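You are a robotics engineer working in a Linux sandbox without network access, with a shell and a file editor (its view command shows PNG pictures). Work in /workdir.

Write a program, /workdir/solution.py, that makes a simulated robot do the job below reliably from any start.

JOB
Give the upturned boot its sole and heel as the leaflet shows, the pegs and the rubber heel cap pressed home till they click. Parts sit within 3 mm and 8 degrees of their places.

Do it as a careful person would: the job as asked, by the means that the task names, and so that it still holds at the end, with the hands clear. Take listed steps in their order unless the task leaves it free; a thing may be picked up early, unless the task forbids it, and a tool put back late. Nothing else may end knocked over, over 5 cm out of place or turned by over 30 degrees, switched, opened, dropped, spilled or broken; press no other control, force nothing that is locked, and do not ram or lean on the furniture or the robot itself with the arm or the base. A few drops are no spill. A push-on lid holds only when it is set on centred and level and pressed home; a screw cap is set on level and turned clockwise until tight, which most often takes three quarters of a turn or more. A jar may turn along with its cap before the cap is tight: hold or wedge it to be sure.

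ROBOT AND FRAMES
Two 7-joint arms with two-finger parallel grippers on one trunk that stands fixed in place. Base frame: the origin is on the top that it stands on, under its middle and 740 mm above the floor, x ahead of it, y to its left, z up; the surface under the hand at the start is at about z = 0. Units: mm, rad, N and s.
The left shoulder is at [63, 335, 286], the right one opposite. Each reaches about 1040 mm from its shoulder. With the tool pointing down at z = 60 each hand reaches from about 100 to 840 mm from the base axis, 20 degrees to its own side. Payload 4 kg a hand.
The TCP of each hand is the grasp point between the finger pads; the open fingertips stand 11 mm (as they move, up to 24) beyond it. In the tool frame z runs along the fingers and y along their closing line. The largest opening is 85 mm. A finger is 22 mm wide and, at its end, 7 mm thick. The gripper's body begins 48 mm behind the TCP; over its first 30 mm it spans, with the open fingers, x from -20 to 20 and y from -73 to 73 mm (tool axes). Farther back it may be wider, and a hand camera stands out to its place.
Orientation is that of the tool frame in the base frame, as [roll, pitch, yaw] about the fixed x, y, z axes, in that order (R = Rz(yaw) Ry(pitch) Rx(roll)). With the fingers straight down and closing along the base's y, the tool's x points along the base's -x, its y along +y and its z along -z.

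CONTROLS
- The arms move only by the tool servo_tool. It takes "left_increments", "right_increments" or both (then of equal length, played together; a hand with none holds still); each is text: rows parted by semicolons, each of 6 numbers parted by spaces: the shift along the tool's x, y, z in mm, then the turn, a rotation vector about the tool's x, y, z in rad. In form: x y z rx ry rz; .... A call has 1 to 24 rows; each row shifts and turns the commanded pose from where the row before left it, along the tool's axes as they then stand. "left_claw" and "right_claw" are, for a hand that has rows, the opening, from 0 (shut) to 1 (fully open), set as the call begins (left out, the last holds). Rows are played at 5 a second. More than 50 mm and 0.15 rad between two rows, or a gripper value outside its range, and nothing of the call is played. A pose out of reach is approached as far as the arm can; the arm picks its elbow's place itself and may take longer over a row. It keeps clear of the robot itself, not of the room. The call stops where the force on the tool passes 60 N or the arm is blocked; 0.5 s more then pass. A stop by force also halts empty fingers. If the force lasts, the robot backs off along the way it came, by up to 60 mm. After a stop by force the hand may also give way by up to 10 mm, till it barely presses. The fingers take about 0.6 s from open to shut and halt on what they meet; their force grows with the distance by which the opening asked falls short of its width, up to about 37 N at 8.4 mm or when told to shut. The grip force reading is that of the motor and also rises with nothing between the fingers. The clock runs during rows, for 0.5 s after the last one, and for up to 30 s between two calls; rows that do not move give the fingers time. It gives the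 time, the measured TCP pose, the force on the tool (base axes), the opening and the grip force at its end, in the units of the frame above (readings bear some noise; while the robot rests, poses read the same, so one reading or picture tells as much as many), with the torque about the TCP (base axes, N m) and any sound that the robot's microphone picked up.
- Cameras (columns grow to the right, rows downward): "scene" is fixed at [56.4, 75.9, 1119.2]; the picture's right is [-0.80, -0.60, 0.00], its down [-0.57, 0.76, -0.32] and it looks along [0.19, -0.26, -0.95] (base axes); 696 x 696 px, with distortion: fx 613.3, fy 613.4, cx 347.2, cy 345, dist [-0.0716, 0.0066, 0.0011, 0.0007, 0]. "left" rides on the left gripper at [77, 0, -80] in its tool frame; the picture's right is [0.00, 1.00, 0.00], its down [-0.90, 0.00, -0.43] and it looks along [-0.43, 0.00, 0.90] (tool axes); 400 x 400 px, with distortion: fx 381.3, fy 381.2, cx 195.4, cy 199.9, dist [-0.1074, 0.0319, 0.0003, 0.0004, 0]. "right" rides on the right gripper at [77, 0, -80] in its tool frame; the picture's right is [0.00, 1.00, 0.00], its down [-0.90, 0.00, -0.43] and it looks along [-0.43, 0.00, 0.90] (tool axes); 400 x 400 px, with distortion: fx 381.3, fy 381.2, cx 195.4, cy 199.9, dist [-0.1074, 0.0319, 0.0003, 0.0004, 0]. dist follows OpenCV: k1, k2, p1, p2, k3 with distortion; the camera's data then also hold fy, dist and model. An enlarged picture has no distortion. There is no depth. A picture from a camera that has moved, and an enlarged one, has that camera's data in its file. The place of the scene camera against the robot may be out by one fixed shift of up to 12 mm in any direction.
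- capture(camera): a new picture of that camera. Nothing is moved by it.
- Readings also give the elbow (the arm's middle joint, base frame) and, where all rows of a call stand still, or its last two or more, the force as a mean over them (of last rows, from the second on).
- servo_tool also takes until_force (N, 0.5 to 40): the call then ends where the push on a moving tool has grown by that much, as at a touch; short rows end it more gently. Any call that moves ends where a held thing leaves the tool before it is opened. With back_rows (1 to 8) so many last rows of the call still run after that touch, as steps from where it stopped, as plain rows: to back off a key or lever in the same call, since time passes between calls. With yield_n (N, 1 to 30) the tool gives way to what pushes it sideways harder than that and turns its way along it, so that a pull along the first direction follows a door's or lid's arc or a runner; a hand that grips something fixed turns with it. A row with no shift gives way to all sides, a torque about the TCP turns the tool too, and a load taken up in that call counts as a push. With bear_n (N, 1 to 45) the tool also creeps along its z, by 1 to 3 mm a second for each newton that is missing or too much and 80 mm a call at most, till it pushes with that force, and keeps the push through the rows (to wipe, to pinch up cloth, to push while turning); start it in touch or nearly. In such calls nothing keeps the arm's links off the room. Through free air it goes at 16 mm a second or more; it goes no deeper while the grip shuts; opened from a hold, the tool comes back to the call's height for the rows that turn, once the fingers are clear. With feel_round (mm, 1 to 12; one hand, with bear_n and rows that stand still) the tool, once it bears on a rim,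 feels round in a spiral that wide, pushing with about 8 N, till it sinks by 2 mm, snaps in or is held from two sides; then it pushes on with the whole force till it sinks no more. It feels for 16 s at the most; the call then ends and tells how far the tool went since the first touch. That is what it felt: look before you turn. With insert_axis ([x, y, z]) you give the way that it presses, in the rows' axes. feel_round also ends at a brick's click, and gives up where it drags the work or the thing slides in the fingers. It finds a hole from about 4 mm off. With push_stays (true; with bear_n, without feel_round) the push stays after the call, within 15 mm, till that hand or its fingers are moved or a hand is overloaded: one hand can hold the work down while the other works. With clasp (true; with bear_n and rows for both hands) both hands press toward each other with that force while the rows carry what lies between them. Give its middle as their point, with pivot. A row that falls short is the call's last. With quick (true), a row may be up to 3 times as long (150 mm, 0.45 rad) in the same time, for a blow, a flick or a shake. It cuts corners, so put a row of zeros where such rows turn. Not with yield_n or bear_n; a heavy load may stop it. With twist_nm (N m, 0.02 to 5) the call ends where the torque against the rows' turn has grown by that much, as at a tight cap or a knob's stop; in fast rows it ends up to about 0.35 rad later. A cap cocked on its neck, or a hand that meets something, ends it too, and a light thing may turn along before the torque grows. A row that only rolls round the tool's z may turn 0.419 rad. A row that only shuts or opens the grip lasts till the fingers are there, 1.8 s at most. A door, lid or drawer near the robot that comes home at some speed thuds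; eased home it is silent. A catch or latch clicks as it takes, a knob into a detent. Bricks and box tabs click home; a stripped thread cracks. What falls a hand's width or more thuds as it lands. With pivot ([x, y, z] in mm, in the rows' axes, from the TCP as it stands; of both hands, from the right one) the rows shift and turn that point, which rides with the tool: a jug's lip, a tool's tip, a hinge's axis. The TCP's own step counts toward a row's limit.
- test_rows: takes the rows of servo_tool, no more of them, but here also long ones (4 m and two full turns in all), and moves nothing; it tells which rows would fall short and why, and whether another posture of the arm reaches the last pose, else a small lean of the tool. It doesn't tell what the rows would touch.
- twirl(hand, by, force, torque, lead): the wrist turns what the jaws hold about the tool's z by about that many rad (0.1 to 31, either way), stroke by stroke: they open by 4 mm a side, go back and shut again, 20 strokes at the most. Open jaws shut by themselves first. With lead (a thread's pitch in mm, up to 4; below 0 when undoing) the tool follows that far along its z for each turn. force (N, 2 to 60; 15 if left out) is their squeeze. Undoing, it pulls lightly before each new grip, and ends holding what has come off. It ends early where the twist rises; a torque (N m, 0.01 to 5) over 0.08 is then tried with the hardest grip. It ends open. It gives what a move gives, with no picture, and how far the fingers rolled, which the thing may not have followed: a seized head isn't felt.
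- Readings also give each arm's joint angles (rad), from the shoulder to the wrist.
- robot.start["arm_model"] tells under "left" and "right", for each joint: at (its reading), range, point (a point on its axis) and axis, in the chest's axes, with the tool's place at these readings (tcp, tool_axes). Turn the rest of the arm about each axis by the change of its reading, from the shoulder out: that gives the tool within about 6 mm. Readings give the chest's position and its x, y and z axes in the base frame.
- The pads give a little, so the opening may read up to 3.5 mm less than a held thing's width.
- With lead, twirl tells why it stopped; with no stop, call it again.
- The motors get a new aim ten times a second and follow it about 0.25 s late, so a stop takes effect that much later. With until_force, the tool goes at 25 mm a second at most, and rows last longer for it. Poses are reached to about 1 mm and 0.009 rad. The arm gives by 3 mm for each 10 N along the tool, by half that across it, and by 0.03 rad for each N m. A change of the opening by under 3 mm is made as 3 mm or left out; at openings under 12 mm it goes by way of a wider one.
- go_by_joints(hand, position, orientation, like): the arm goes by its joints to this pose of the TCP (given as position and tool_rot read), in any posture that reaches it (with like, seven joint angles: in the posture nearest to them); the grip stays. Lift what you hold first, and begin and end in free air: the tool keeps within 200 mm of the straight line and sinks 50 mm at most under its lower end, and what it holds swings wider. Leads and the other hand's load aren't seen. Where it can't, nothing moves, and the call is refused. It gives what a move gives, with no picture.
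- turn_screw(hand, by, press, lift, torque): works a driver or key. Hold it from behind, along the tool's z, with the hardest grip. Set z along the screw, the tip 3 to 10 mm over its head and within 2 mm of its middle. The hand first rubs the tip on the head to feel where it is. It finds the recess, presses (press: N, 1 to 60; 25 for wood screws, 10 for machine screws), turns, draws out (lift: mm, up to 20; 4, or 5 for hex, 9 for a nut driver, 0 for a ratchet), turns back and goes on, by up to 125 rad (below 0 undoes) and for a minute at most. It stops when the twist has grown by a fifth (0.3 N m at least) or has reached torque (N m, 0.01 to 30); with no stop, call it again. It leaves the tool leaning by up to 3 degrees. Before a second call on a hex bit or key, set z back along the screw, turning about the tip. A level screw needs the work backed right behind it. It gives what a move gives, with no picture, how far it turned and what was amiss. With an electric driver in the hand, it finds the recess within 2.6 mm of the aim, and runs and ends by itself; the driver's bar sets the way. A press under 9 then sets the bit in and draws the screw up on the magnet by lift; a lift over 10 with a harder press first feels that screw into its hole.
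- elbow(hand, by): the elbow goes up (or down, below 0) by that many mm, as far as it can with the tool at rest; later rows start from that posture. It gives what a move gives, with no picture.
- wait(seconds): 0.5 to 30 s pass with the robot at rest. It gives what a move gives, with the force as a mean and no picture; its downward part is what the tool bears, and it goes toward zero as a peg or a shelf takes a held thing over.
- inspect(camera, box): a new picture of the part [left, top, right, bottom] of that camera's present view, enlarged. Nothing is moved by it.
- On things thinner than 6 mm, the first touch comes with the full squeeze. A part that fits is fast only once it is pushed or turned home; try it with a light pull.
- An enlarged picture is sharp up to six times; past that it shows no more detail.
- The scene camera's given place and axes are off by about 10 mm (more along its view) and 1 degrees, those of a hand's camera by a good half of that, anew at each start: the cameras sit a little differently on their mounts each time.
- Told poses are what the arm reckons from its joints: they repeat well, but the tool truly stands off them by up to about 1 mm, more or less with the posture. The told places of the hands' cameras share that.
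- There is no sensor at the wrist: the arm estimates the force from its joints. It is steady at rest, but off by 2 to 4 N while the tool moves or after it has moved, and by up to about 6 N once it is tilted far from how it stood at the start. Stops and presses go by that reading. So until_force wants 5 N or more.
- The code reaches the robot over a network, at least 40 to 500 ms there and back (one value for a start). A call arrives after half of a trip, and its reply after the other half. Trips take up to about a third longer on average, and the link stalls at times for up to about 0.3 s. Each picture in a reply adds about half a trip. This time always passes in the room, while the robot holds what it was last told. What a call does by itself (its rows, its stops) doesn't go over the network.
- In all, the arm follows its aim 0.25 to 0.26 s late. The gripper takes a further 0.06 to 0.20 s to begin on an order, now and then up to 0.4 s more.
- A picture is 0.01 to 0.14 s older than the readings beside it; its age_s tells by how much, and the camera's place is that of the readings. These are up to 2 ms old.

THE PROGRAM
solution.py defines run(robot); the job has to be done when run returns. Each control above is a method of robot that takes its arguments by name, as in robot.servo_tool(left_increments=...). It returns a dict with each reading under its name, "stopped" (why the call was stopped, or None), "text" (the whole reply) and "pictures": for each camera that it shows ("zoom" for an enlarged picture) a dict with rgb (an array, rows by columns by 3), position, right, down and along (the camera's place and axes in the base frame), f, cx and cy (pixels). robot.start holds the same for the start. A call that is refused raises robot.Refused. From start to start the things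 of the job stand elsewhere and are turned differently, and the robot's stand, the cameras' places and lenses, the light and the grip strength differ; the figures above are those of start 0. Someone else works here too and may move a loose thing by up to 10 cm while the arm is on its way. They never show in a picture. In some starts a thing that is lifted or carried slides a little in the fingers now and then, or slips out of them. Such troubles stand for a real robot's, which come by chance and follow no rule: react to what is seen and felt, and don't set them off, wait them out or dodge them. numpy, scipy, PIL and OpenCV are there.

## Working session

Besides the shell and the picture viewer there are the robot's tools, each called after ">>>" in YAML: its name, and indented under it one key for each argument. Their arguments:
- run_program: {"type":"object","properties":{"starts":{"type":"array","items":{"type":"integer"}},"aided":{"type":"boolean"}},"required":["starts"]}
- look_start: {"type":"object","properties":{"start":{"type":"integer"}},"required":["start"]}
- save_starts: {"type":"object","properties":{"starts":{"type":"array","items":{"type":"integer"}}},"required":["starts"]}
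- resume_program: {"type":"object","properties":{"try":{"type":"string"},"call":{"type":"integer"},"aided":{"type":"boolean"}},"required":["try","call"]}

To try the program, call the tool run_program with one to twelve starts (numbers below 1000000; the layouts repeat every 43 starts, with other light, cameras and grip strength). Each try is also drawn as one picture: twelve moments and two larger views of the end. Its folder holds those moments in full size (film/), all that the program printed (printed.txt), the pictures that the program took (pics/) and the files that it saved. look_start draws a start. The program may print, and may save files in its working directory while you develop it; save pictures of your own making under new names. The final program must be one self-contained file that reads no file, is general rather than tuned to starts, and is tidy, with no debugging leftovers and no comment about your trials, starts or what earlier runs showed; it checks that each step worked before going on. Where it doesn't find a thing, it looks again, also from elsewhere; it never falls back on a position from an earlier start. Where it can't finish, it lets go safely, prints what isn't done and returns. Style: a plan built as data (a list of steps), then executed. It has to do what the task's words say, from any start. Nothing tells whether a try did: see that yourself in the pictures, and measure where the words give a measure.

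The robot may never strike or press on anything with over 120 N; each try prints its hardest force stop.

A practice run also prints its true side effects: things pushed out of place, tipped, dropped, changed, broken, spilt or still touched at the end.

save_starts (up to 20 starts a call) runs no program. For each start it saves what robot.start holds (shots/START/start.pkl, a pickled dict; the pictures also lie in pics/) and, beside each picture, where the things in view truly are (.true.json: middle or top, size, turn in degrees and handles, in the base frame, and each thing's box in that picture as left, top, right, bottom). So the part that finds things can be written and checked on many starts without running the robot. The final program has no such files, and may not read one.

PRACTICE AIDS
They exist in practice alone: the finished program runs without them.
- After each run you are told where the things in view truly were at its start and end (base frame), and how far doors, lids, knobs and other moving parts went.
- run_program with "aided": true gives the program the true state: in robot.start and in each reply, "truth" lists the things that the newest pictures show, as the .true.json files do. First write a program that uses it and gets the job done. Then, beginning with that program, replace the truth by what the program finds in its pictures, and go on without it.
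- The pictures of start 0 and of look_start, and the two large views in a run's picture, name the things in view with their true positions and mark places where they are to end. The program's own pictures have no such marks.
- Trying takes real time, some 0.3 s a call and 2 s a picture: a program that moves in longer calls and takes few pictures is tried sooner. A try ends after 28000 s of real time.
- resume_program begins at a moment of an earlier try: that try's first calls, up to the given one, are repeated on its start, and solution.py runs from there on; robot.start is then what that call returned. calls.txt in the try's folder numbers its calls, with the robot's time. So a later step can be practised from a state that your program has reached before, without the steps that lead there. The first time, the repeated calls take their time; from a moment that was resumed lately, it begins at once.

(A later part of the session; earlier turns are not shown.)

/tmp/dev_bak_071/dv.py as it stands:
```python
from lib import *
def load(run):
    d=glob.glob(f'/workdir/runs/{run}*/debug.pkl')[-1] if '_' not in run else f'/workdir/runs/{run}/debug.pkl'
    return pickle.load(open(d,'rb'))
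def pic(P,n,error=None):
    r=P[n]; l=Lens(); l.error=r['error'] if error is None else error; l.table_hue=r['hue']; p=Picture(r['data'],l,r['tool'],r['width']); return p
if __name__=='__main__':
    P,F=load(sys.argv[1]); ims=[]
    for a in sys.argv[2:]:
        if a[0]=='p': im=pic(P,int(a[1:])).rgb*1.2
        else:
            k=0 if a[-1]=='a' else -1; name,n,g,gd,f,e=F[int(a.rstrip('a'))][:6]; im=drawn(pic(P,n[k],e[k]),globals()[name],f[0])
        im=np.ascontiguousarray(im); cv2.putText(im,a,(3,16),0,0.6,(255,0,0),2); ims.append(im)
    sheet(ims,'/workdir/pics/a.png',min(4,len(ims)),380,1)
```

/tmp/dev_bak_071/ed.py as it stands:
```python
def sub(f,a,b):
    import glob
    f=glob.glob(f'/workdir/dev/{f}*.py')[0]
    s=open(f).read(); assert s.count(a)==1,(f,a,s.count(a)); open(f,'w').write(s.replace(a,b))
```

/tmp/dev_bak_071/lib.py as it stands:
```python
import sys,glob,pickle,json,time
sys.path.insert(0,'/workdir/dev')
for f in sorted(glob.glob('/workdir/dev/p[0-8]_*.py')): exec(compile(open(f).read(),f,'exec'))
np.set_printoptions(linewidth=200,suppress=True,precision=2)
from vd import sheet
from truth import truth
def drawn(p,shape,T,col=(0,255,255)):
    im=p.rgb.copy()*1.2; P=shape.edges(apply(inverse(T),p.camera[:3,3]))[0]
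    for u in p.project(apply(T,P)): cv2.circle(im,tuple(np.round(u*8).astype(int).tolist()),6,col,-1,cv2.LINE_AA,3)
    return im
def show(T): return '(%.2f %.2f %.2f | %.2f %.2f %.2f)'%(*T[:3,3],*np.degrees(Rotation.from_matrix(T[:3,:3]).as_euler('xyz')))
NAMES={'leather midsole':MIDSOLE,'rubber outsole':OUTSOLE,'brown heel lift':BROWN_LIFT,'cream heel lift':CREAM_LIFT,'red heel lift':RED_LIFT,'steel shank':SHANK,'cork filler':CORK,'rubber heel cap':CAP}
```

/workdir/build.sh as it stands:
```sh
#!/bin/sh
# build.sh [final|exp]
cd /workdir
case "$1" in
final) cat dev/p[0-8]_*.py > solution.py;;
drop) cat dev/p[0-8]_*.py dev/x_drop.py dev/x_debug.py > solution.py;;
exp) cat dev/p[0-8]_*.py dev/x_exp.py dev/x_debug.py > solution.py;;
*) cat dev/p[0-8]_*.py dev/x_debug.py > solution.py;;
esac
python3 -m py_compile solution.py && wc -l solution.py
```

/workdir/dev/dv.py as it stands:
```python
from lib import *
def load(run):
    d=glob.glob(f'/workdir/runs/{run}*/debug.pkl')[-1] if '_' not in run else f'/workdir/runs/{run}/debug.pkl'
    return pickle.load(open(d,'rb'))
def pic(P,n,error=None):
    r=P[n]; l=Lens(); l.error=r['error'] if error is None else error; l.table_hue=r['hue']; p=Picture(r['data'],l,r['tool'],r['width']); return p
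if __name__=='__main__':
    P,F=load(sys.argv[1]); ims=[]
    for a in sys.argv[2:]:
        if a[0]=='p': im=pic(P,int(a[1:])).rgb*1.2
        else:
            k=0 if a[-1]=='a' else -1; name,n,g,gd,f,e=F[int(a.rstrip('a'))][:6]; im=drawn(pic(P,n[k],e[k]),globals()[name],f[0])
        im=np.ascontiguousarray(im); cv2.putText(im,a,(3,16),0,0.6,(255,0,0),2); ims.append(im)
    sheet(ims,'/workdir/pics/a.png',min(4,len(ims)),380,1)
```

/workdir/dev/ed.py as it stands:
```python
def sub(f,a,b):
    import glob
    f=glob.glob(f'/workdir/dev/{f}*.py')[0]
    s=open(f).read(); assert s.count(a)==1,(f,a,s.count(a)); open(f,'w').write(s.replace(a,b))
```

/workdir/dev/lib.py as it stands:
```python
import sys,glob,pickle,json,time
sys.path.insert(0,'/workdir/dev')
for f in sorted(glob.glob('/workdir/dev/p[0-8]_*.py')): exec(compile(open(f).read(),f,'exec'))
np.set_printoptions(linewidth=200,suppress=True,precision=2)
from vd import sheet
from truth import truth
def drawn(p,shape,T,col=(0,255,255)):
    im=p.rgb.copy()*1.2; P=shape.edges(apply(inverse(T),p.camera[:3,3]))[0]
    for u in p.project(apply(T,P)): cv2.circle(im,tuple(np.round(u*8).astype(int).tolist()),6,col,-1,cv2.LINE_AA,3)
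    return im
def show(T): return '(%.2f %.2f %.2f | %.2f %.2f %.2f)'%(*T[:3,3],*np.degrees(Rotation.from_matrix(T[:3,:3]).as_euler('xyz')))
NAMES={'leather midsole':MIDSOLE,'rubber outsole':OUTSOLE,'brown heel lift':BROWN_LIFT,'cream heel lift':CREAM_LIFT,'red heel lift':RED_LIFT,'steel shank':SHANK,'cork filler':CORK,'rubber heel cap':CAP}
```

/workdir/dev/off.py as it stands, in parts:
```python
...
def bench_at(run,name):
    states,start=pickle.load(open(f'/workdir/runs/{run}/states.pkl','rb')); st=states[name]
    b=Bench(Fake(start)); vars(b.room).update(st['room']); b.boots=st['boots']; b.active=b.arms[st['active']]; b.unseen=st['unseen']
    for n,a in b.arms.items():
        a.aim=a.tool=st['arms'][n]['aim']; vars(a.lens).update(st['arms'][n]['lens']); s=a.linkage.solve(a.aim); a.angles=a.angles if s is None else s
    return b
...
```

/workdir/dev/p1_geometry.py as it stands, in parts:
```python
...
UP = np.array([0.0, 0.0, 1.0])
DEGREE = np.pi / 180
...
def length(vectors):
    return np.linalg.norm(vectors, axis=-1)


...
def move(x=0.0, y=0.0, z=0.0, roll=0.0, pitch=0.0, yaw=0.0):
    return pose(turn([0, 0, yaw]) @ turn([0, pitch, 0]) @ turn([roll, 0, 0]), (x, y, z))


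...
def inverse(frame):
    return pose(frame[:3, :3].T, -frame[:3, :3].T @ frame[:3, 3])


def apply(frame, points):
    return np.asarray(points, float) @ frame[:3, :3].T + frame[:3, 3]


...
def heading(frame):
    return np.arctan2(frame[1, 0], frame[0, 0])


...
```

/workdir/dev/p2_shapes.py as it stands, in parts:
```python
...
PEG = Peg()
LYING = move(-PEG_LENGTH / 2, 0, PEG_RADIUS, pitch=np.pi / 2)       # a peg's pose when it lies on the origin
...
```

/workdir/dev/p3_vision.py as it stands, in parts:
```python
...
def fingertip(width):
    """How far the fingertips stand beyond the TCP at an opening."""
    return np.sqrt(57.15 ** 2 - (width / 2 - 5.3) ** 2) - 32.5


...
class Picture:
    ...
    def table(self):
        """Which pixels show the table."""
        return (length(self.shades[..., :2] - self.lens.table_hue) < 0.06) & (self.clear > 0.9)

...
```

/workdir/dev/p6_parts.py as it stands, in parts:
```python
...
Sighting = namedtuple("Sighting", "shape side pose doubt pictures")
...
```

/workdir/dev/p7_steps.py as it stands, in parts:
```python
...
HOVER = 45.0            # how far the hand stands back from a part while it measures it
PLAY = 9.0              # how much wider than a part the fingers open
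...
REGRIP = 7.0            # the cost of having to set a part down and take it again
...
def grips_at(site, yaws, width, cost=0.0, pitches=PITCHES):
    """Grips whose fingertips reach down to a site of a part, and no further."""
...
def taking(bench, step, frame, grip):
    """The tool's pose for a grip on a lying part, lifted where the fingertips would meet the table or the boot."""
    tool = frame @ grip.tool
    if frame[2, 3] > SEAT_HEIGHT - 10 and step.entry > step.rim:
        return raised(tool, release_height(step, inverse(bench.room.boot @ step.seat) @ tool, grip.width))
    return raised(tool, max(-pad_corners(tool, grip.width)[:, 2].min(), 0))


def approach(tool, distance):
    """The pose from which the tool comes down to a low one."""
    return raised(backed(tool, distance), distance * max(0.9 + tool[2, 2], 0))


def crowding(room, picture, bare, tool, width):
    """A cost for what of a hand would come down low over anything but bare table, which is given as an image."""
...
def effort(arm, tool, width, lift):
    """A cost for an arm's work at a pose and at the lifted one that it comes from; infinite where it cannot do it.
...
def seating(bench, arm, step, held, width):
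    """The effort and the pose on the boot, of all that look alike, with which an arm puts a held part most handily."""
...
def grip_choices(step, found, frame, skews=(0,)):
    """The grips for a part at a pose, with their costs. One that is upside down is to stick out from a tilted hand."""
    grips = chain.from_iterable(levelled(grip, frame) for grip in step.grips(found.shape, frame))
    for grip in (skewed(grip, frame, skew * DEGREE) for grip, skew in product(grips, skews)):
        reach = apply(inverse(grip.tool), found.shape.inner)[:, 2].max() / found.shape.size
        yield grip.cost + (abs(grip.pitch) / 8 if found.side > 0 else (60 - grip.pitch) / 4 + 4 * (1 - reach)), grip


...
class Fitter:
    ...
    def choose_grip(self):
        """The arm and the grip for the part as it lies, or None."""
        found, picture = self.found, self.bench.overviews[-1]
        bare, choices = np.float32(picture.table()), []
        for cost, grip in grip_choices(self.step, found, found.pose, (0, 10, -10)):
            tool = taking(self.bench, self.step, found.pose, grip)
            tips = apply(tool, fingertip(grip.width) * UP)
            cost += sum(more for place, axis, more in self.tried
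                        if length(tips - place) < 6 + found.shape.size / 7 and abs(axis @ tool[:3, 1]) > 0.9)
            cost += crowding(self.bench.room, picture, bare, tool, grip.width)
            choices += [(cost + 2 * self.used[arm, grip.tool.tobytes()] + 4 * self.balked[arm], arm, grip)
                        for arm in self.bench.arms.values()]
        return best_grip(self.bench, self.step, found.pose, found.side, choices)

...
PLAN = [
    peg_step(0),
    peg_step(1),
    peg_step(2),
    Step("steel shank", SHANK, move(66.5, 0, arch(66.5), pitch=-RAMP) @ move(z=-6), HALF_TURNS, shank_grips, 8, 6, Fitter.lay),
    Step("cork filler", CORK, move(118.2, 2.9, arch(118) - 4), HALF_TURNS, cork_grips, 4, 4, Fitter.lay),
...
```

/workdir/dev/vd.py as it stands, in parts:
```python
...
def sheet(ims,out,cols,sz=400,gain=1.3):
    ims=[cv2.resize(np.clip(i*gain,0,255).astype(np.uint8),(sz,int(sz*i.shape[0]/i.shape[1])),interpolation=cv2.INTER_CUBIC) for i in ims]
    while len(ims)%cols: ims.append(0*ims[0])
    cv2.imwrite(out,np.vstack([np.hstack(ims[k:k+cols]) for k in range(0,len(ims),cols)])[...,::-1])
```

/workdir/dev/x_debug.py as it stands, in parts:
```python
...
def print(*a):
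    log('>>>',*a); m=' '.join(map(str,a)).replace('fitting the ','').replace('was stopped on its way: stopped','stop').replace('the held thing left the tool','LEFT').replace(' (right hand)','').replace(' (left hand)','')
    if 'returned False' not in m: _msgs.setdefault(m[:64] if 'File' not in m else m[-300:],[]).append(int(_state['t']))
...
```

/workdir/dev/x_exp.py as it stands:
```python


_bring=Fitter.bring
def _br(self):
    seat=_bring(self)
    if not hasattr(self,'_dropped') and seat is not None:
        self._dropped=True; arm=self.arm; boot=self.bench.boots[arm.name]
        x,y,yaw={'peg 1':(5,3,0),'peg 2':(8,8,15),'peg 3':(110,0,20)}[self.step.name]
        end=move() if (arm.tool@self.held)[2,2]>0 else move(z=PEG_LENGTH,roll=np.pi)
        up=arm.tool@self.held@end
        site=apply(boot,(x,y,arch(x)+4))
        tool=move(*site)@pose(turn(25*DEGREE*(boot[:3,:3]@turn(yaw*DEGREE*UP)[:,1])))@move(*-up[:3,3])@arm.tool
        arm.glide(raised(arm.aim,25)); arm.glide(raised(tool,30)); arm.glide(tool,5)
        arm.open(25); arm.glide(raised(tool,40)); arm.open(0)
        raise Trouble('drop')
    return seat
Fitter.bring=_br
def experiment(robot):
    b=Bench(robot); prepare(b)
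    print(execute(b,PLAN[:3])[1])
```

View /workdir/runs/102_start174/film.png

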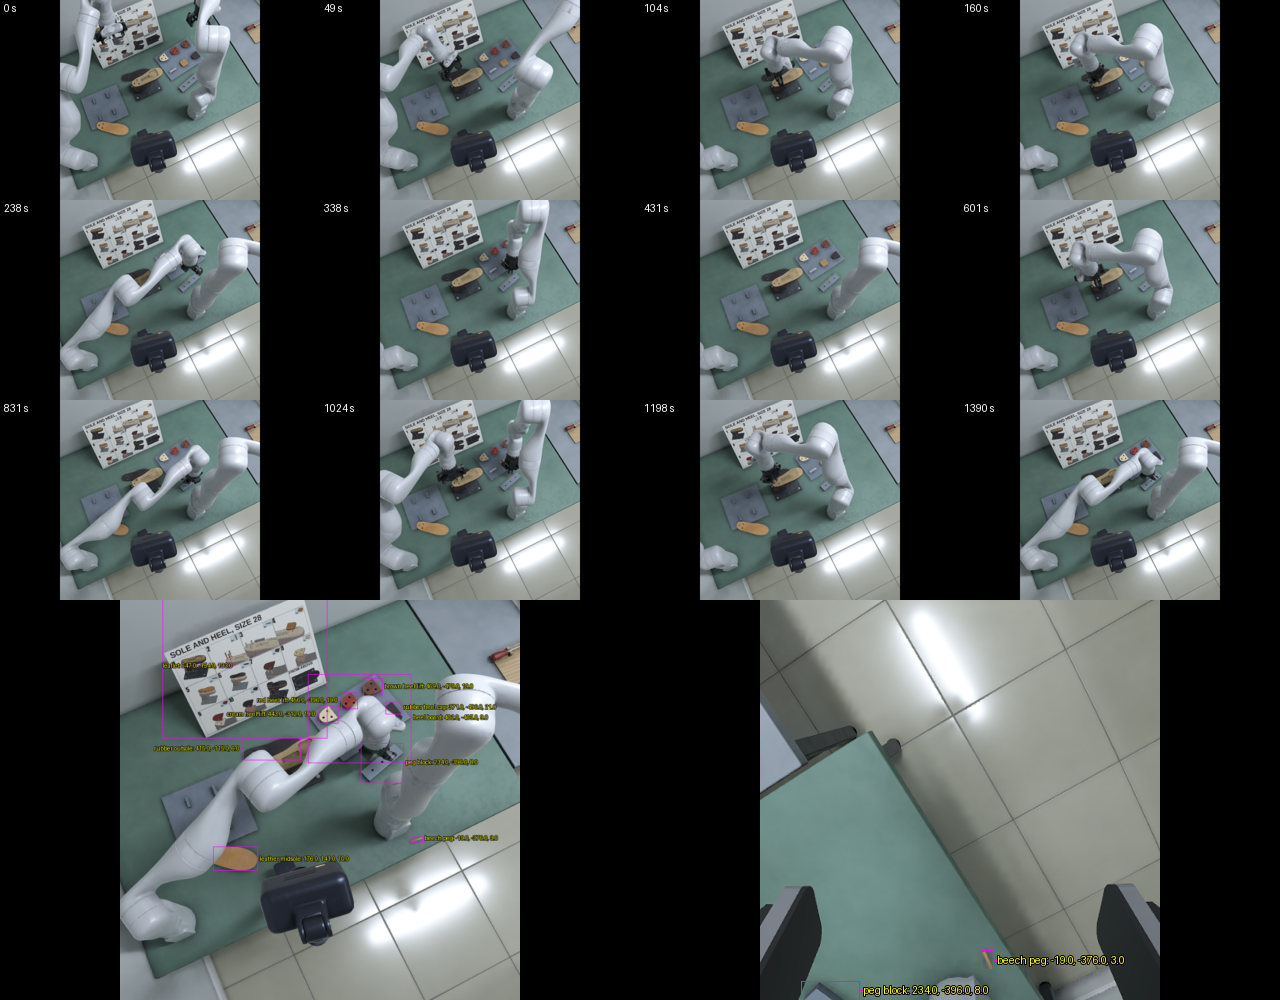

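```bash
cd /workdir; sed -n 92,110p runs/102_start174/log.txt | cut -c1-200; sed -n 244,251p runs/102_start174/log.txt | cut -c1-200; cat dev/dv2.py | head -30
```

```text
   fit46 PEG p[31, 32] (267.63 -416.56 10.33 | 170.23 89.77 -76.92) sup 0.60 moved [  0.11   0.04  -0.68  -0.04 -17.63   0.01]
   fit47 PEG p[31, 32] (267.76 -415.70 2.43 | 161.42 89.95 -85.66) sup 0.90 moved [-0.28  0.08 -0.13 -0.1  16.57  0.01]
   fit48 PEG p[31, 32] (268.06 -414.28 -5.07 | 19.34 89.95 132.33) sup 0.44 moved [-0.5  -0.25  0.93 -0.17 16.47  0.02]
   fit49 PEG p[31, 32] (267.27 -415.15 6.26 | -0.91 76.72 112.81) sup 0.26 moved [ 0.03  0.08  0.29 -0.91  3.24  0.  ]
   fit50 PEG p[31, 32] (264.84 -417.62 -1.03 | -5.90 82.73 99.72) sup 0.37 moved [ 1.06  0.97 -1.44 -9.97 -7.94  0.  ]
   fit51 PEG p[31, 32] (263.87 -415.10 -9.61 | -5.94 82.42 99.85) sup 0.44 moved [  1.53   2.12   0.76 -10.13  -8.25   0.  ]
   fit52 PEG p[31, 32] (263.99 -417.42 6.56 | -6.00 83.13 99.75) sup 0.44 moved [  1.56   1.45  -0.76 -10.1   -7.54   0.  ]
   fit53 PEG p[31, 32] (267.72 -415.73 2.40 | 114.33 89.86 -132.77) sup 0.90 moved [-0.19  0.18 -0.17 17.11 -0.62  0.01]
   fit54 PEG p[31, 32] (268.03 -414.24 -5.09 | 94.70 89.86 -152.28) sup 0.44 moved [-0.71 -0.46  0.68 16.98 -0.67  0.01]
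   fit55 PEG p[31, 32] (267.04 -415.05 9.20 | 9.45 82.26 122.92) sup 0.41 moved [-1.33 -0.09  0.77 16.49 -8.43  0.03]
  TRUTH [219.0, -343.0, 21.0] y-74 t0 [230.0, -381.0, 21.0] y-74 t0 [261.0, -399.0, 3.0] y23 t90 | found [ 261. -400.    2.] side 1
  grip right (-21.64 -0.00 5.31 | 0.00 80.00 0.00) pitch -10 cost 0.0 side 1 cpu 0.8
  r reach t188 #74 [ 268.7 -418.    70.5] err [ 0.02  0.24 -0.15 -0.16 -0.03  0.1 ] w85.2/0 F[-1.  1. -0.]   
  r line t190 #75 [ 268.7 -418.    70.5] err [-0.07  0.3   0.07 -0.16 -0.03  0.1 ] w14.8/0 F[-1.  1. -0.] {'opening': 15.0}  
   fit56 PEG p[31, 32, 33] (267.70 -415.57 2.15 | 169.86 89.79 -77.25) sup 0.87 moved [ 0.29 -0.04  0.15  0.01  0.15  0.01]
  r line t192 #77 [ 267.2 -414.4   49.8] err [-0.36  0.42 -0.07 -0.17 -0.29 -0.02] w14.8/0 F[-2. -1.  0.] {'until_force': 15.0}  
  r line t194 #78 [ 265.6 -410.6   22.1] err [ -0.54   0.03 -19.68  -0.17  -0.23  -0.02] w14.8/0 F[-1.  1.  2.] {'until_force': 8.0} stopped in row 7 (right hand): the force on the tool changed by as 
>>> peg 1: the fingers met something on their way down
  r line t196 #79 [ 266.7 -413.2   76.6] err [ 0.01  0.25  0.29 -0.06 -0.12 -0.02] w14.8/0 F[-1. -1. -1.] {'until_force': 15.0}  
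>>> peg 1: drag_out
  r line t329 #132 [ 285.8 -417.9   93.2] err [ 0.33  0.1  -0.12 -0.09 -0.    0.14] w0.0/19 F[-1. -0. -0.] {'opening': 0.0}  
  r reach t338 #133 [ 274.3 -407.2   70.4] err [ 0.28 -0.25 -0.36 -0.04  0.   -0.19] w0.0/18 F[-2. -0. -0.]   
  r line t340 #134 [ 265.5 -402.1   42.2] err [ 0.24 -0.15  0.41 -0.04  0.   -0.19] w0.0/18 F[-1.  1.  1.] {'until_force': 15.0}  
  r line t342 #135 [ 261.  -399.5   16.1] err [ -3.34   0.06 -22.76  -0.04   0.    -0.19] w0.0/18 F[-1.  1.  0.] {'until_force': 8.0} stopped in row 5 (right hand): the force on the tool changed by as
  r line t344 #136 [ 287.4 -440.7   34.6] err [ 0.35 -0.15 -0.3   0.    0.   -0.09] w0.0/18 F[ 0. -0. -0.] {'until_force': 18.0}  
  r line t345 #137 [ 300.7 -448.4   76.9] err [-0.2  -0.77 -0.32 -0.16  0.12 -0.19] w0.0/19 F[ 0.  1. -2.]   
>>> peg 1: no hand could take it where it lay
from dv import *
# dv2.py run:fit run:pN ...  (brightened)
ims=[]; cache={}
for a in sys.argv[1:]:
    run,k=a.split(':'); P,F=cache.setdefault(run,None) or load(run); cache[run]=(P,F)
    if k[0]=='p': im=pic(P,int(k[1:])).rgb*1.2
    else:
        name,n,g,gd,f,e=F[int(k)][:6]; p=pic(P,n[-1],e[-1]); p.rgb=255*(p.rgb/255)**0.6; im=drawn(p,globals()[name or 'OUTSOLE'],f[0])
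    im=np.ascontiguousarray(im); cv2.putText(im,a[4:],(3,16),0,0.5,(255,0,0),1); ims.append(im)
sheet(ims,'/workdir/pics/a.png',min(4,len(ims)),380,1)
```

```bash
cd /workdir/dev; cat off.py; cat dv.py | head -30; sed -n 84,91p ../runs/102_start174/log.txt | cut -c1-150
```

```text
from dv import *
class Fake:
    class Refused(Exception): pass
    def __init__(s,start): s.start=start
def bench_at(run,name):
    states,start=pickle.load(open(f'/workdir/runs/{run}/states.pkl','rb')); st=states[name]
    b=Bench(Fake(start)); vars(b.room).update(st['room']); b.boots=st['boots']; b.active=b.arms[st['active']]; b.unseen=st['unseen']
    for n,a in b.arms.items():
        a.aim=a.tool=st['arms'][n]['aim']; vars(a.lens).update(st['arms'][n]['lens']); s=a.linkage.solve(a.aim); a.angles=a.angles if s is None else s
    return b
def put(a,tool,width=None):
    a.aim=a.tool=tool; a.angles=a.linkage.solve(tool); a.width=width or a.width
from lib import *
def load(run):
    d=glob.glob(f'/workdir/runs/{run}*/debug.pkl')[-1] if '_' not in run else f'/workdir/runs/{run}/debug.pkl'
    return pickle.load(open(d,'rb'))
def pic(P,n,error=None):
    r=P[n]; l=Lens(); l.error=r['error'] if error is None else error; l.table_hue=r['hue']; p=Picture(r['data'],l,r['tool'],r['width']); return p
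if __name__=='__main__':
    P,F=load(sys.argv[1]); ims=[]
    for a in sys.argv[2:]:
        if a[0]=='p': im=pic(P,int(a[1:])).rgb*1.2
        else:
            k=0 if a[-1]=='a' else -1; name,n,g,gd,f,e=F[int(a.rstrip('a'))][:6]; im=drawn(pic(P,n[k],e[k]),globals()[name],f[0])
        im=np.ascontiguousarray(im); cv2.putText(im,a,(3,16),0,0.6,(255,0,0),2); ims.append(im)
    sheet(ims,'/workdir/pics/a.png',min(4,len(ims)),380,1)
   fit39 PEG p[30] (267.89 -415.35 -0.04 | 3.87 89.71 116.50) sup 0.81 moved [ 2.96 -0.03  0.06  7.38 -0.29  0.  ]
   fit40 PEG p[31] (267.77 -415.45 1.36 | 178.01 89.33 -69.17) sup 0.90 moved [-1.12  0.21 -0.04 -0.19  0.96  0.  ]
  r reach t184 #72 [ 291.9 -381.6   90.3] err [-0.44 -0.06 -0.05  0.31  0.12 -0.2 ] w85.2/0 F[-2. -0. -2.]   
   fit41 PEG p[31, 32] (267.73 -415.73 2.40 | 152.86 89.94 -94.24) sup 0.91 moved [-0.2   0.11 -0.21 -0.08 -0.61  0.01]
   fit42 PEG p[31, 32] (268.07 -414.29 -5.19 | 166.15 89.87 -80.68) sup 0.40 moved [-0.58 -0.21  0.72 -0.35 -0.54  0.01]
   fit43 PEG p[31, 32] (267.64 -416.58 10.38 | 173.93 89.72 -73.22) sup 0.61 moved [-0.13  0.03 -0.71 -0.03 -0.39  0.01]
   fit44 PEG p[31, 32] (267.74 -415.71 2.42 | 145.35 89.92 -101.74) sup 0.91 moved [ -0.15   0.1   -0.26  -0.09 -17.79   0.01]
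   fit45 PEG p[31, 32] (268.11 -414.29 -5.11 | 139.18 89.88 -107.69) sup 0.43 moved [ -0.84  -0.26   0.47  -0.32 -17.77   0.01]
```

```bash
cd /workdir; ./build.sh final; cd dev; head -12 lib.py; cat > /tmp/t1.py <<'EOF'
from off import *
run='102_start174'
P,F=load(run); b=bench_at(run,'peg 1')
picture=pic(P,30); frame=F[41][4][0]
found=Sighting(PEG,1,frame,None,[]); step=PLAN[0]
bare=np.float32(picture.table())
for cost,grip in grip_choices(step,found,frame):
    if abs(grip.pitch)>12: continue
    tool=taking(b,step,frame,grip)
    c=crowding(b.room,picture,bare,tool,grip.width)
    e=effort(b.right,tool,grip.width+PLAY,approach(tool,HOVER))
    s=min(seating(b,b.right,step,inverse(tool)@frame,grip.width)[0]/2,REGRIP)
    print(grip.width,grip.pitch,apply(tool,fingertip(grip.width)*UP).round(),'cost %.1f crowd %.1f eff %.1f seat %.1f'%(cost,c,e,s))
im=np.ascontiguousarray(picture.rgb*1.2); im2=im.copy(); im2[bare>0]*=0.3
sheet([im,im2],'/workdir/pics/a.png',2,600,1)
EOF
PYTHONPATH=.:$PYTHONPATH python3 /tmp/t1.py
```

```text
1983 solution.py
import sys,glob,pickle,json,time
sys.path.insert(0,'/workdir/dev')
for f in sorted(glob.glob('/workdir/dev/p[0-8]_*.py')): exec(compile(open(f).read(),f,'exec'))
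np.set_printoptions(linewidth=200,suppress=True,precision=2)
from vd import sheet
from truth import truth
def drawn(p,shape,T,col=(0,255,255)):
    im=p.rgb.copy()*1.2; P=shape.edges(apply(inverse(T),p.camera[:3,3]))[0]
    for u in p.project(apply(T,P)): cv2.circle(im,tuple(np.round(u*8).astype(int).tolist()),6,col,-1,cv2.LINE_AA,3)
    return im
def show(T): return '(%.2f %.2f %.2f | %.2f %.2f %.2f)'%(*T[:3,3],*np.degrees(Rotation.from_matrix(T[:3,:3]).as_euler('xyz')))
NAMES={'leather midsole':MIDSOLE,'rubber outsole':OUTSOLE,'brown heel lift':BROWN_LIFT,'cream heel lift':CREAM_LIFT,'red heel lift':RED_LIFT,'steel shank':SHANK,'cork filler':CORK,'rubber heel cap':CAP}
6.0 0 [ 266. -411.    0.] cost 0.0 crowd 12.0 eff inf seat 7.0
6.0 10 [ 264. -407.    2.] cost 1.2 crowd 12.0 eff 1.0 seat 7.0
6.0 -10 [ 267. -415.    2.] cost 1.2 crowd 11.9 eff inf seat 7.0
6.0 0 [ 266. -411.    0.] cost 0.0 crowd 12.0 eff inf seat 7.0
6.0 10 [ 267. -415.    2.] cost 1.2 crowd 11.9 eff inf seat 7.0
6.0 -10 [ 264. -407.    2.] cost 1.2 crowd 12.0 eff 0.4 seat 7.0
6.0 0 [ 256. -389.    0.] cost 0.0 crowd 12.0 eff inf seat 7.0
6.0 10 [ 255. -385.    2.] cost 1.2 crowd 12.0 eff inf seat 7.0
6.0 -10 [ 258. -393.    2.] cost 1.2 crowd 12.0 eff inf seat 7.0
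6.0 0 [ 256. -389.    0.] cost 0.0 crowd 12.0 eff inf seat 7.0
6.0 10 [ 258. -393.    2.] cost 1.2 crowd 12.0 eff inf seat 7.0
6.0 -10 [ 255. -385.    2.] cost 1.2 crowd 12.0 eff inf seat 7.0
6.0 0 [ 261. -400.    0.] cost 0.0 crowd 12.0 eff inf seat 7.0
6.0 10 [ 259. -396.    2.] cost 1.2 crowd 12.0 eff inf seat 7.0
6.0 -10 [ 263. -404.    2.] cost 1.2 crowd 12.0 eff inf seat 7.0
6.0 0 [ 261. -400.    0.] cost 0.0 crowd 12.0 eff inf seat 7.0
6.0 10 [ 263. -404.    2.] cost 1.2 crowd 12.0 eff inf seat 7.0
6.0 -10 [ 259. -396.    2.] cost 1.2 crowd 12.0 eff inf seat 7.0
34.5 0 [ 270. -396.    0.] cost 0.0 crowd 6.9 eff inf seat 7.0
34.5 0 [ 270. -396.    0.] cost 0.0 crowd 6.9 eff inf seat 7.0
34.5 0 [ 252. -404.    0.] cost 0.0 crowd 14.7 eff inf seat 7.0
34.5 0 [ 252. -404.    0.] cost 0.0 crowd 14.7 eff inf seat 7.0
34.5 10 [ 257. -402.    2.] cost 1.2 crowd 12.0 eff inf seat 7.0
34.5 -10 [ 265. -398.    2.] cost 1.2 crowd 8.4 eff inf seat 7.0
34.5 10 [ 265. -398.    2.] cost 1.2 crowd 8.4 eff inf seat 7.0
34.5 -10 [ 257. -402.    2.] cost 1.2 crowd 12.0 eff inf seat 7.0
```

View /workdir/pics/a.png

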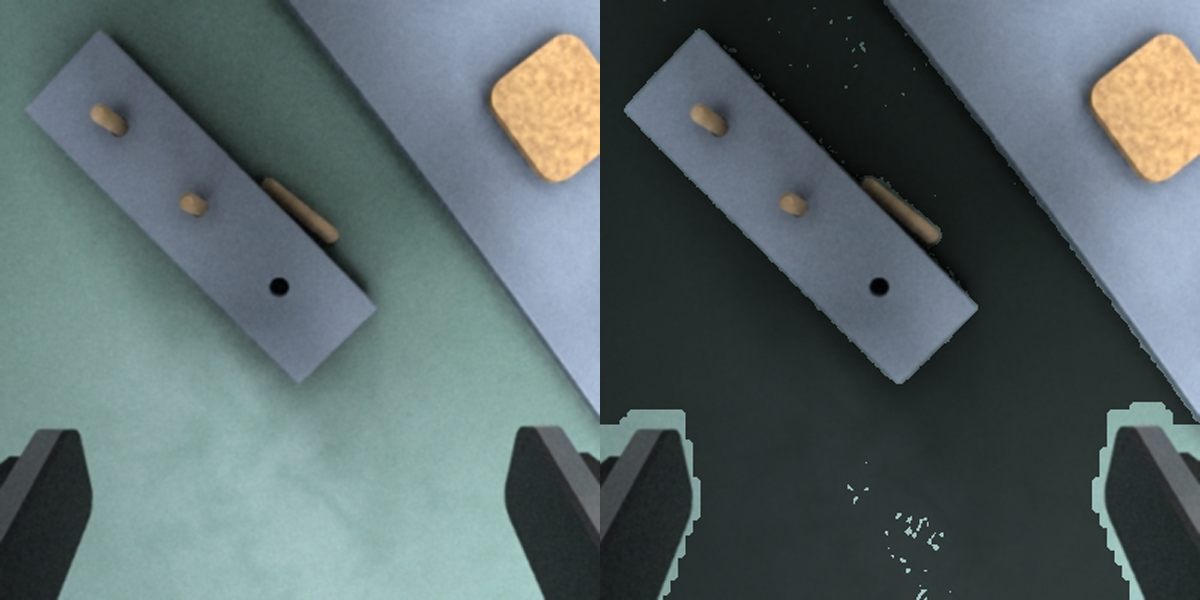

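```bash
cd /workdir; for r in runs/102_*; do echo $r; grep -h "quick\|snap\|opening.: 3.5\|STEP" $r/log.txt | sed -E 's/ +/ /g; s/ #[0-9]+//' | cut -c1-150; done
```

```text
runs/102_start146
STEP peg 1 call 46
 r line t201 [303.2 101.4 164.7] err [ 1.55 0.09 -5.35 -0.22 0.15 0.21] w5.6/22 F[-1. 1. 10.] {'quick': 1.0} 
 r line t202 [302.5 100.3 160.7] err [ 3.1 0.06 -6.34 -0.11 0.32 0.21] w5.6/22 F[ 1. 2. 11.] {'quick': 1.0} heard: snap
STEP peg 2 call 91
 r line t774 [175.9 -95.5 67. ] err [ 0.99 -0.13 0.11 -0.3 0.03 -0.16] w6.0/21 F[-1. 0. -0.] {'opening': 3.5} 
 r line t791 [344.8 87.9 155.5] err [-4.5 -0.02 -0.37 -0.2 -0.66 -0.16] w5.6/22 F[ 0. 1. 11.] {'quick': 1.0} 
 r line t792 [344.8 87.9 151.5] err [-7.57 -0.14 -0.83 -0.17 -0.32 0.03] w5.6/21 F[ 1. -0. 17.] {'quick': 1.0} 
 r line t821 [326.7 101.5 188.2] err [ 0.65 0.06 -3.92 -0.32 0.17 0.03] w0.0/13 F[-1. -0. 8.] {'until_force': 20.0} heard: snap
STEP peg 3 call 387
runs/102_start152
STEP peg 1 call 46
 l line t245 [304.6 124.7 155.4] err [ 4.44 -0.01 -0.05 0.17 0.75 0.14] w6.1/23 F[-1. -0. 16.] {'quick': 1.0} heard: snap
STEP peg 2 call 96
 l line t403 [344.7 119.5 155.9] err [ 4.22 0.11 0.14 -0.08 0.36 0.34] w5.7/23 F[-2. 1. 11.] {'quick': 1.0} heard: snap
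STEP peg 3 call 160
 l line t538 [335.7 136.5 156.2] err [ 5.93 0.16 0.73 -0.28 1. 0.09] w6.1/22 F[-4. 3. 14.] {'quick': 1.0} 
 l line t539 [335.6 136.6 152.2] err [ 9.06 -0.15 -0.6 -0.28 1.34 0.07] w5.7/22 F[-2. 5. 21.] {'quick': 1.0} 
 l line t566 [316.2 127. 190.1] err [ 0.54 -1.23 -2.62 0.21 0. 0.24] w0.0/14 F[0. 1. 8.] {'until_force': 20.0} heard: snap
runs/102_start163
STEP peg 1 call 45
 l line t221 [303.1 204.4 164. ] err [ 2.1 -0.36 -3.68 -0.02 0.35 0.06] w5.9/19 F[ 5. -0. 9.] {'quick': 1.0} heard: snap
STEP peg 2 call 93
 l line t366 [328.7 225.1 154.4] err [ 1.62 -0.38 1.22 -0.25 0.64 0.01] w5.6/19 F[ 1. -1. 8.] {'quick': 1.0} heard: snap
STEP peg 3 call 157
 l line t680 [329.3 247.6 156.5] err [-3.71 -0.03 -0.89 0.21 -0.83 0.25] w5.9/20 F[ 2. 4. 13.] {'quick': 1.0} 
 l line t681 [329.3 247.6 152.5] err [-5.15 -0.23 -0.78 0.22 -0.94 0.18] w5.9/20 F[ 1. 4. 14.] {'quick': 1.0} 
 l line t709 [314.6 226. 190.3] err [ 0.94 -0.82 -2.47 0.32 -0.11 -0.02] w0.0/16 F[1. 0. 9.] {'until_force': 20.0} heard: snap
runs/102_start174
STEP peg 1 call 46
STEP peg 2 call 274
 l line t799 [327.9 -94.1 164.6] err [ 2.15 0.56 -4.9 -0.08 0.56 0.14] w6.0/22 F[ 0. -3. 7.] {'quick': 1.0} heard: snap
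STEP peg 3 call 324
runs/102_start179
STEP peg 1 call 30
 l line t278 [ 72.7 75.8 166.4] err [-2.14 0.39 -5.54 -0.2 0.13 0.19] w6.1/20 F[-1. 0. 18.] {'quick': 1.0} heard: snap
STEP peg 2 call 90
 l line t385 [ 88.9 97.7 163.9] err [ 0.4 3.13 -3.59 -0.47 0.01 0.08] w5.8/20 F[ 1. -1. 10.] {'quick': 1.0} heard: snap
STEP peg 3 call 138
runs/102_start205
STEP peg 1 call 33
 l line t240 [ 71.9 79.6 164. ] err [ 1.4 1.37 -4.27 -0.15 0.2 0.06] w5.7/23 F[-2. 0. 11.] {'quick': 1.0} 
 l line t241 [ 71.9 80.9 160. ] err [ 2.55 1.65 -7.17 -0.15 0.32 -0.05] w5.7/22 F[-2. -1. 19.] {'quick': 1.0} 
 l line t279 [ 71.9 77.4 192.4] err [-0.25 -0.39 -1.75 0.09 -0. -0.04] w0.0/15 F[1. 1. 6.] {'until_force': 20.0} heard: snap
STEP peg 2 call 105
STEP peg 3 call 393
```

```bash
cd /workdir/dev; cat > /tmp/e1.py <<'EOF'
from ed import *
sub('p7','''if length(tips - place) < 6 + found.shape.size / 7 and''','''if length(tips - place) < max(6 + found.shape.size / 7, 2 * more) and''')
EOF
PYTHONPATH=.:$PYTHONPATH python3 /tmp/e1.py; cat > /tmp/t1.py <<'EOF'
from off import *
from multiprocessing import Pool
run=sys.argv[1]
b=bench_at(run,'peg 1'); step=PLAN[0]; boot=b.room.boot
def one(p):
    x,y=p; out=''
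    z=10.5 if -25<x<144 and abs(y)<55 else 0
    if -20<x<62 and abs(y)<33: return '##'
    for yaw in (0,90):
        frame=move(*apply(boot,(x,y,0))[:2],z,yaw=heading(boot)+yaw*DEGREE)@LYING
        found=Sighting(PEG,1,frame,None,[])
        ok='.'
        for (c,g),a in product(sorted(grip_choices(step,found,frame,(0,10,-10)),key=first),b.arms.values()):
            t=taking(b,step,frame,g)
            if effort(a,t,g.width+PLAY,approach(t,HOVER))<np.inf: ok='o'; break
        if ok=='.':
            for g,a in product(grips_at(move(*apply(frame,PEG.middle)),range(0,360,30),0,pitches=(0,20,-20,-32,45,57)),b.arms.values()):
                if effort(a,g.tool,0,approach(g.tool,HOVER))<np.inf: ok='d'; break
        out+=ok
    return out
xs=range(-45,190,20); ys=range(-78,79,13)
with Pool(8) as p: r=p.map(one,list(product(xs,ys)))
print(boot[:3,3],np.degrees(heading(boot)))
for i,x in enumerate(xs): print('%4d'%x,' '.join(r[i*len(ys):(i+1)*len(ys)]))
EOF
nproc; time PYTHONPATH=.:$PYTHONPATH OMP_NUM_THREADS=1 python3 /tmp/t1.py 102_start152;  PYTHONPATH=.:$PYTHONPATH OMP_NUM_THREADS=1 python3 /tmp/t1.py 102_start179
```

```text
2
[317.09 124.44 142.82] -90.12704118249809
 -45 oo oo oo oo oo oo oo oo oo oo oo oo oo
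 -25 oo oo o. o. o. o. o. o. o. oo oo oo oo
  -5 oo do dd .. ## ## ## ## ## oo oo oo oo
  15 oo do dd .. ## ## ## ## ## .o oo oo oo
  35 oo do oo .o ## ## ## ## ## .o oo oo oo
  55 oo do oo .o ## ## ## ## ## .o oo oo oo
  75 oo .o dd .. .. .. .. .. .. .o oo oo oo
  95 oo .o dd .. .. .. .. .. dd do oo oo oo
 115 oo .o dd .. .. .. .. dd dd do oo oo oo
 135 oo oo oo .. .. .. .. dd dd do oo oo oo
 155 oo oo .. .. .. .. .. .. dd dd do oo oo
 175 oo oo oo od od od od od od oo oo oo oo
[ 64.32 102.13 142.72] -44.5837140889158
 -45 .. .. .. .. .. .. .. .. .. dd do oo oo
 -25 .. .. .. .. .. .. .. .. .. .. .o oo oo
  -5 .. .. .. .. ## ## ## ## ## oo oo oo oo
  15 .. .. .. .. ## ## ## ## ## .o oo oo oo
  35 .. .. .. .. ## ## ## ## ## .o oo oo oo
  55 .. .. .. .. ## ## ## ## ## .o oo oo oo
  75 .. .. .. .. .. .. .. .. .. .o oo oo oo
  95 od .. dd .. .. .. .. .. dd do oo oo oo
 115 od .. dd .. .. .. .. dd dd do oo oo oo
 135 od o. oo .. .. .. .. dd dd do oo oo oo
 155 oo oo dd dd dd dd dd dd dd dd do oo oo
 175 oo oo oo od od od od od od oo oo oo oo
real	2m3.827s
user	4m0.391s
sys	0m0.166s
```

```bash
cd /workdir; ./build.sh; df -h /workdir | tail -1; du -sh runs
```

```text
2101 solution.py
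/dev/vda        252G   24G   58G  29% /
22G	runs
```

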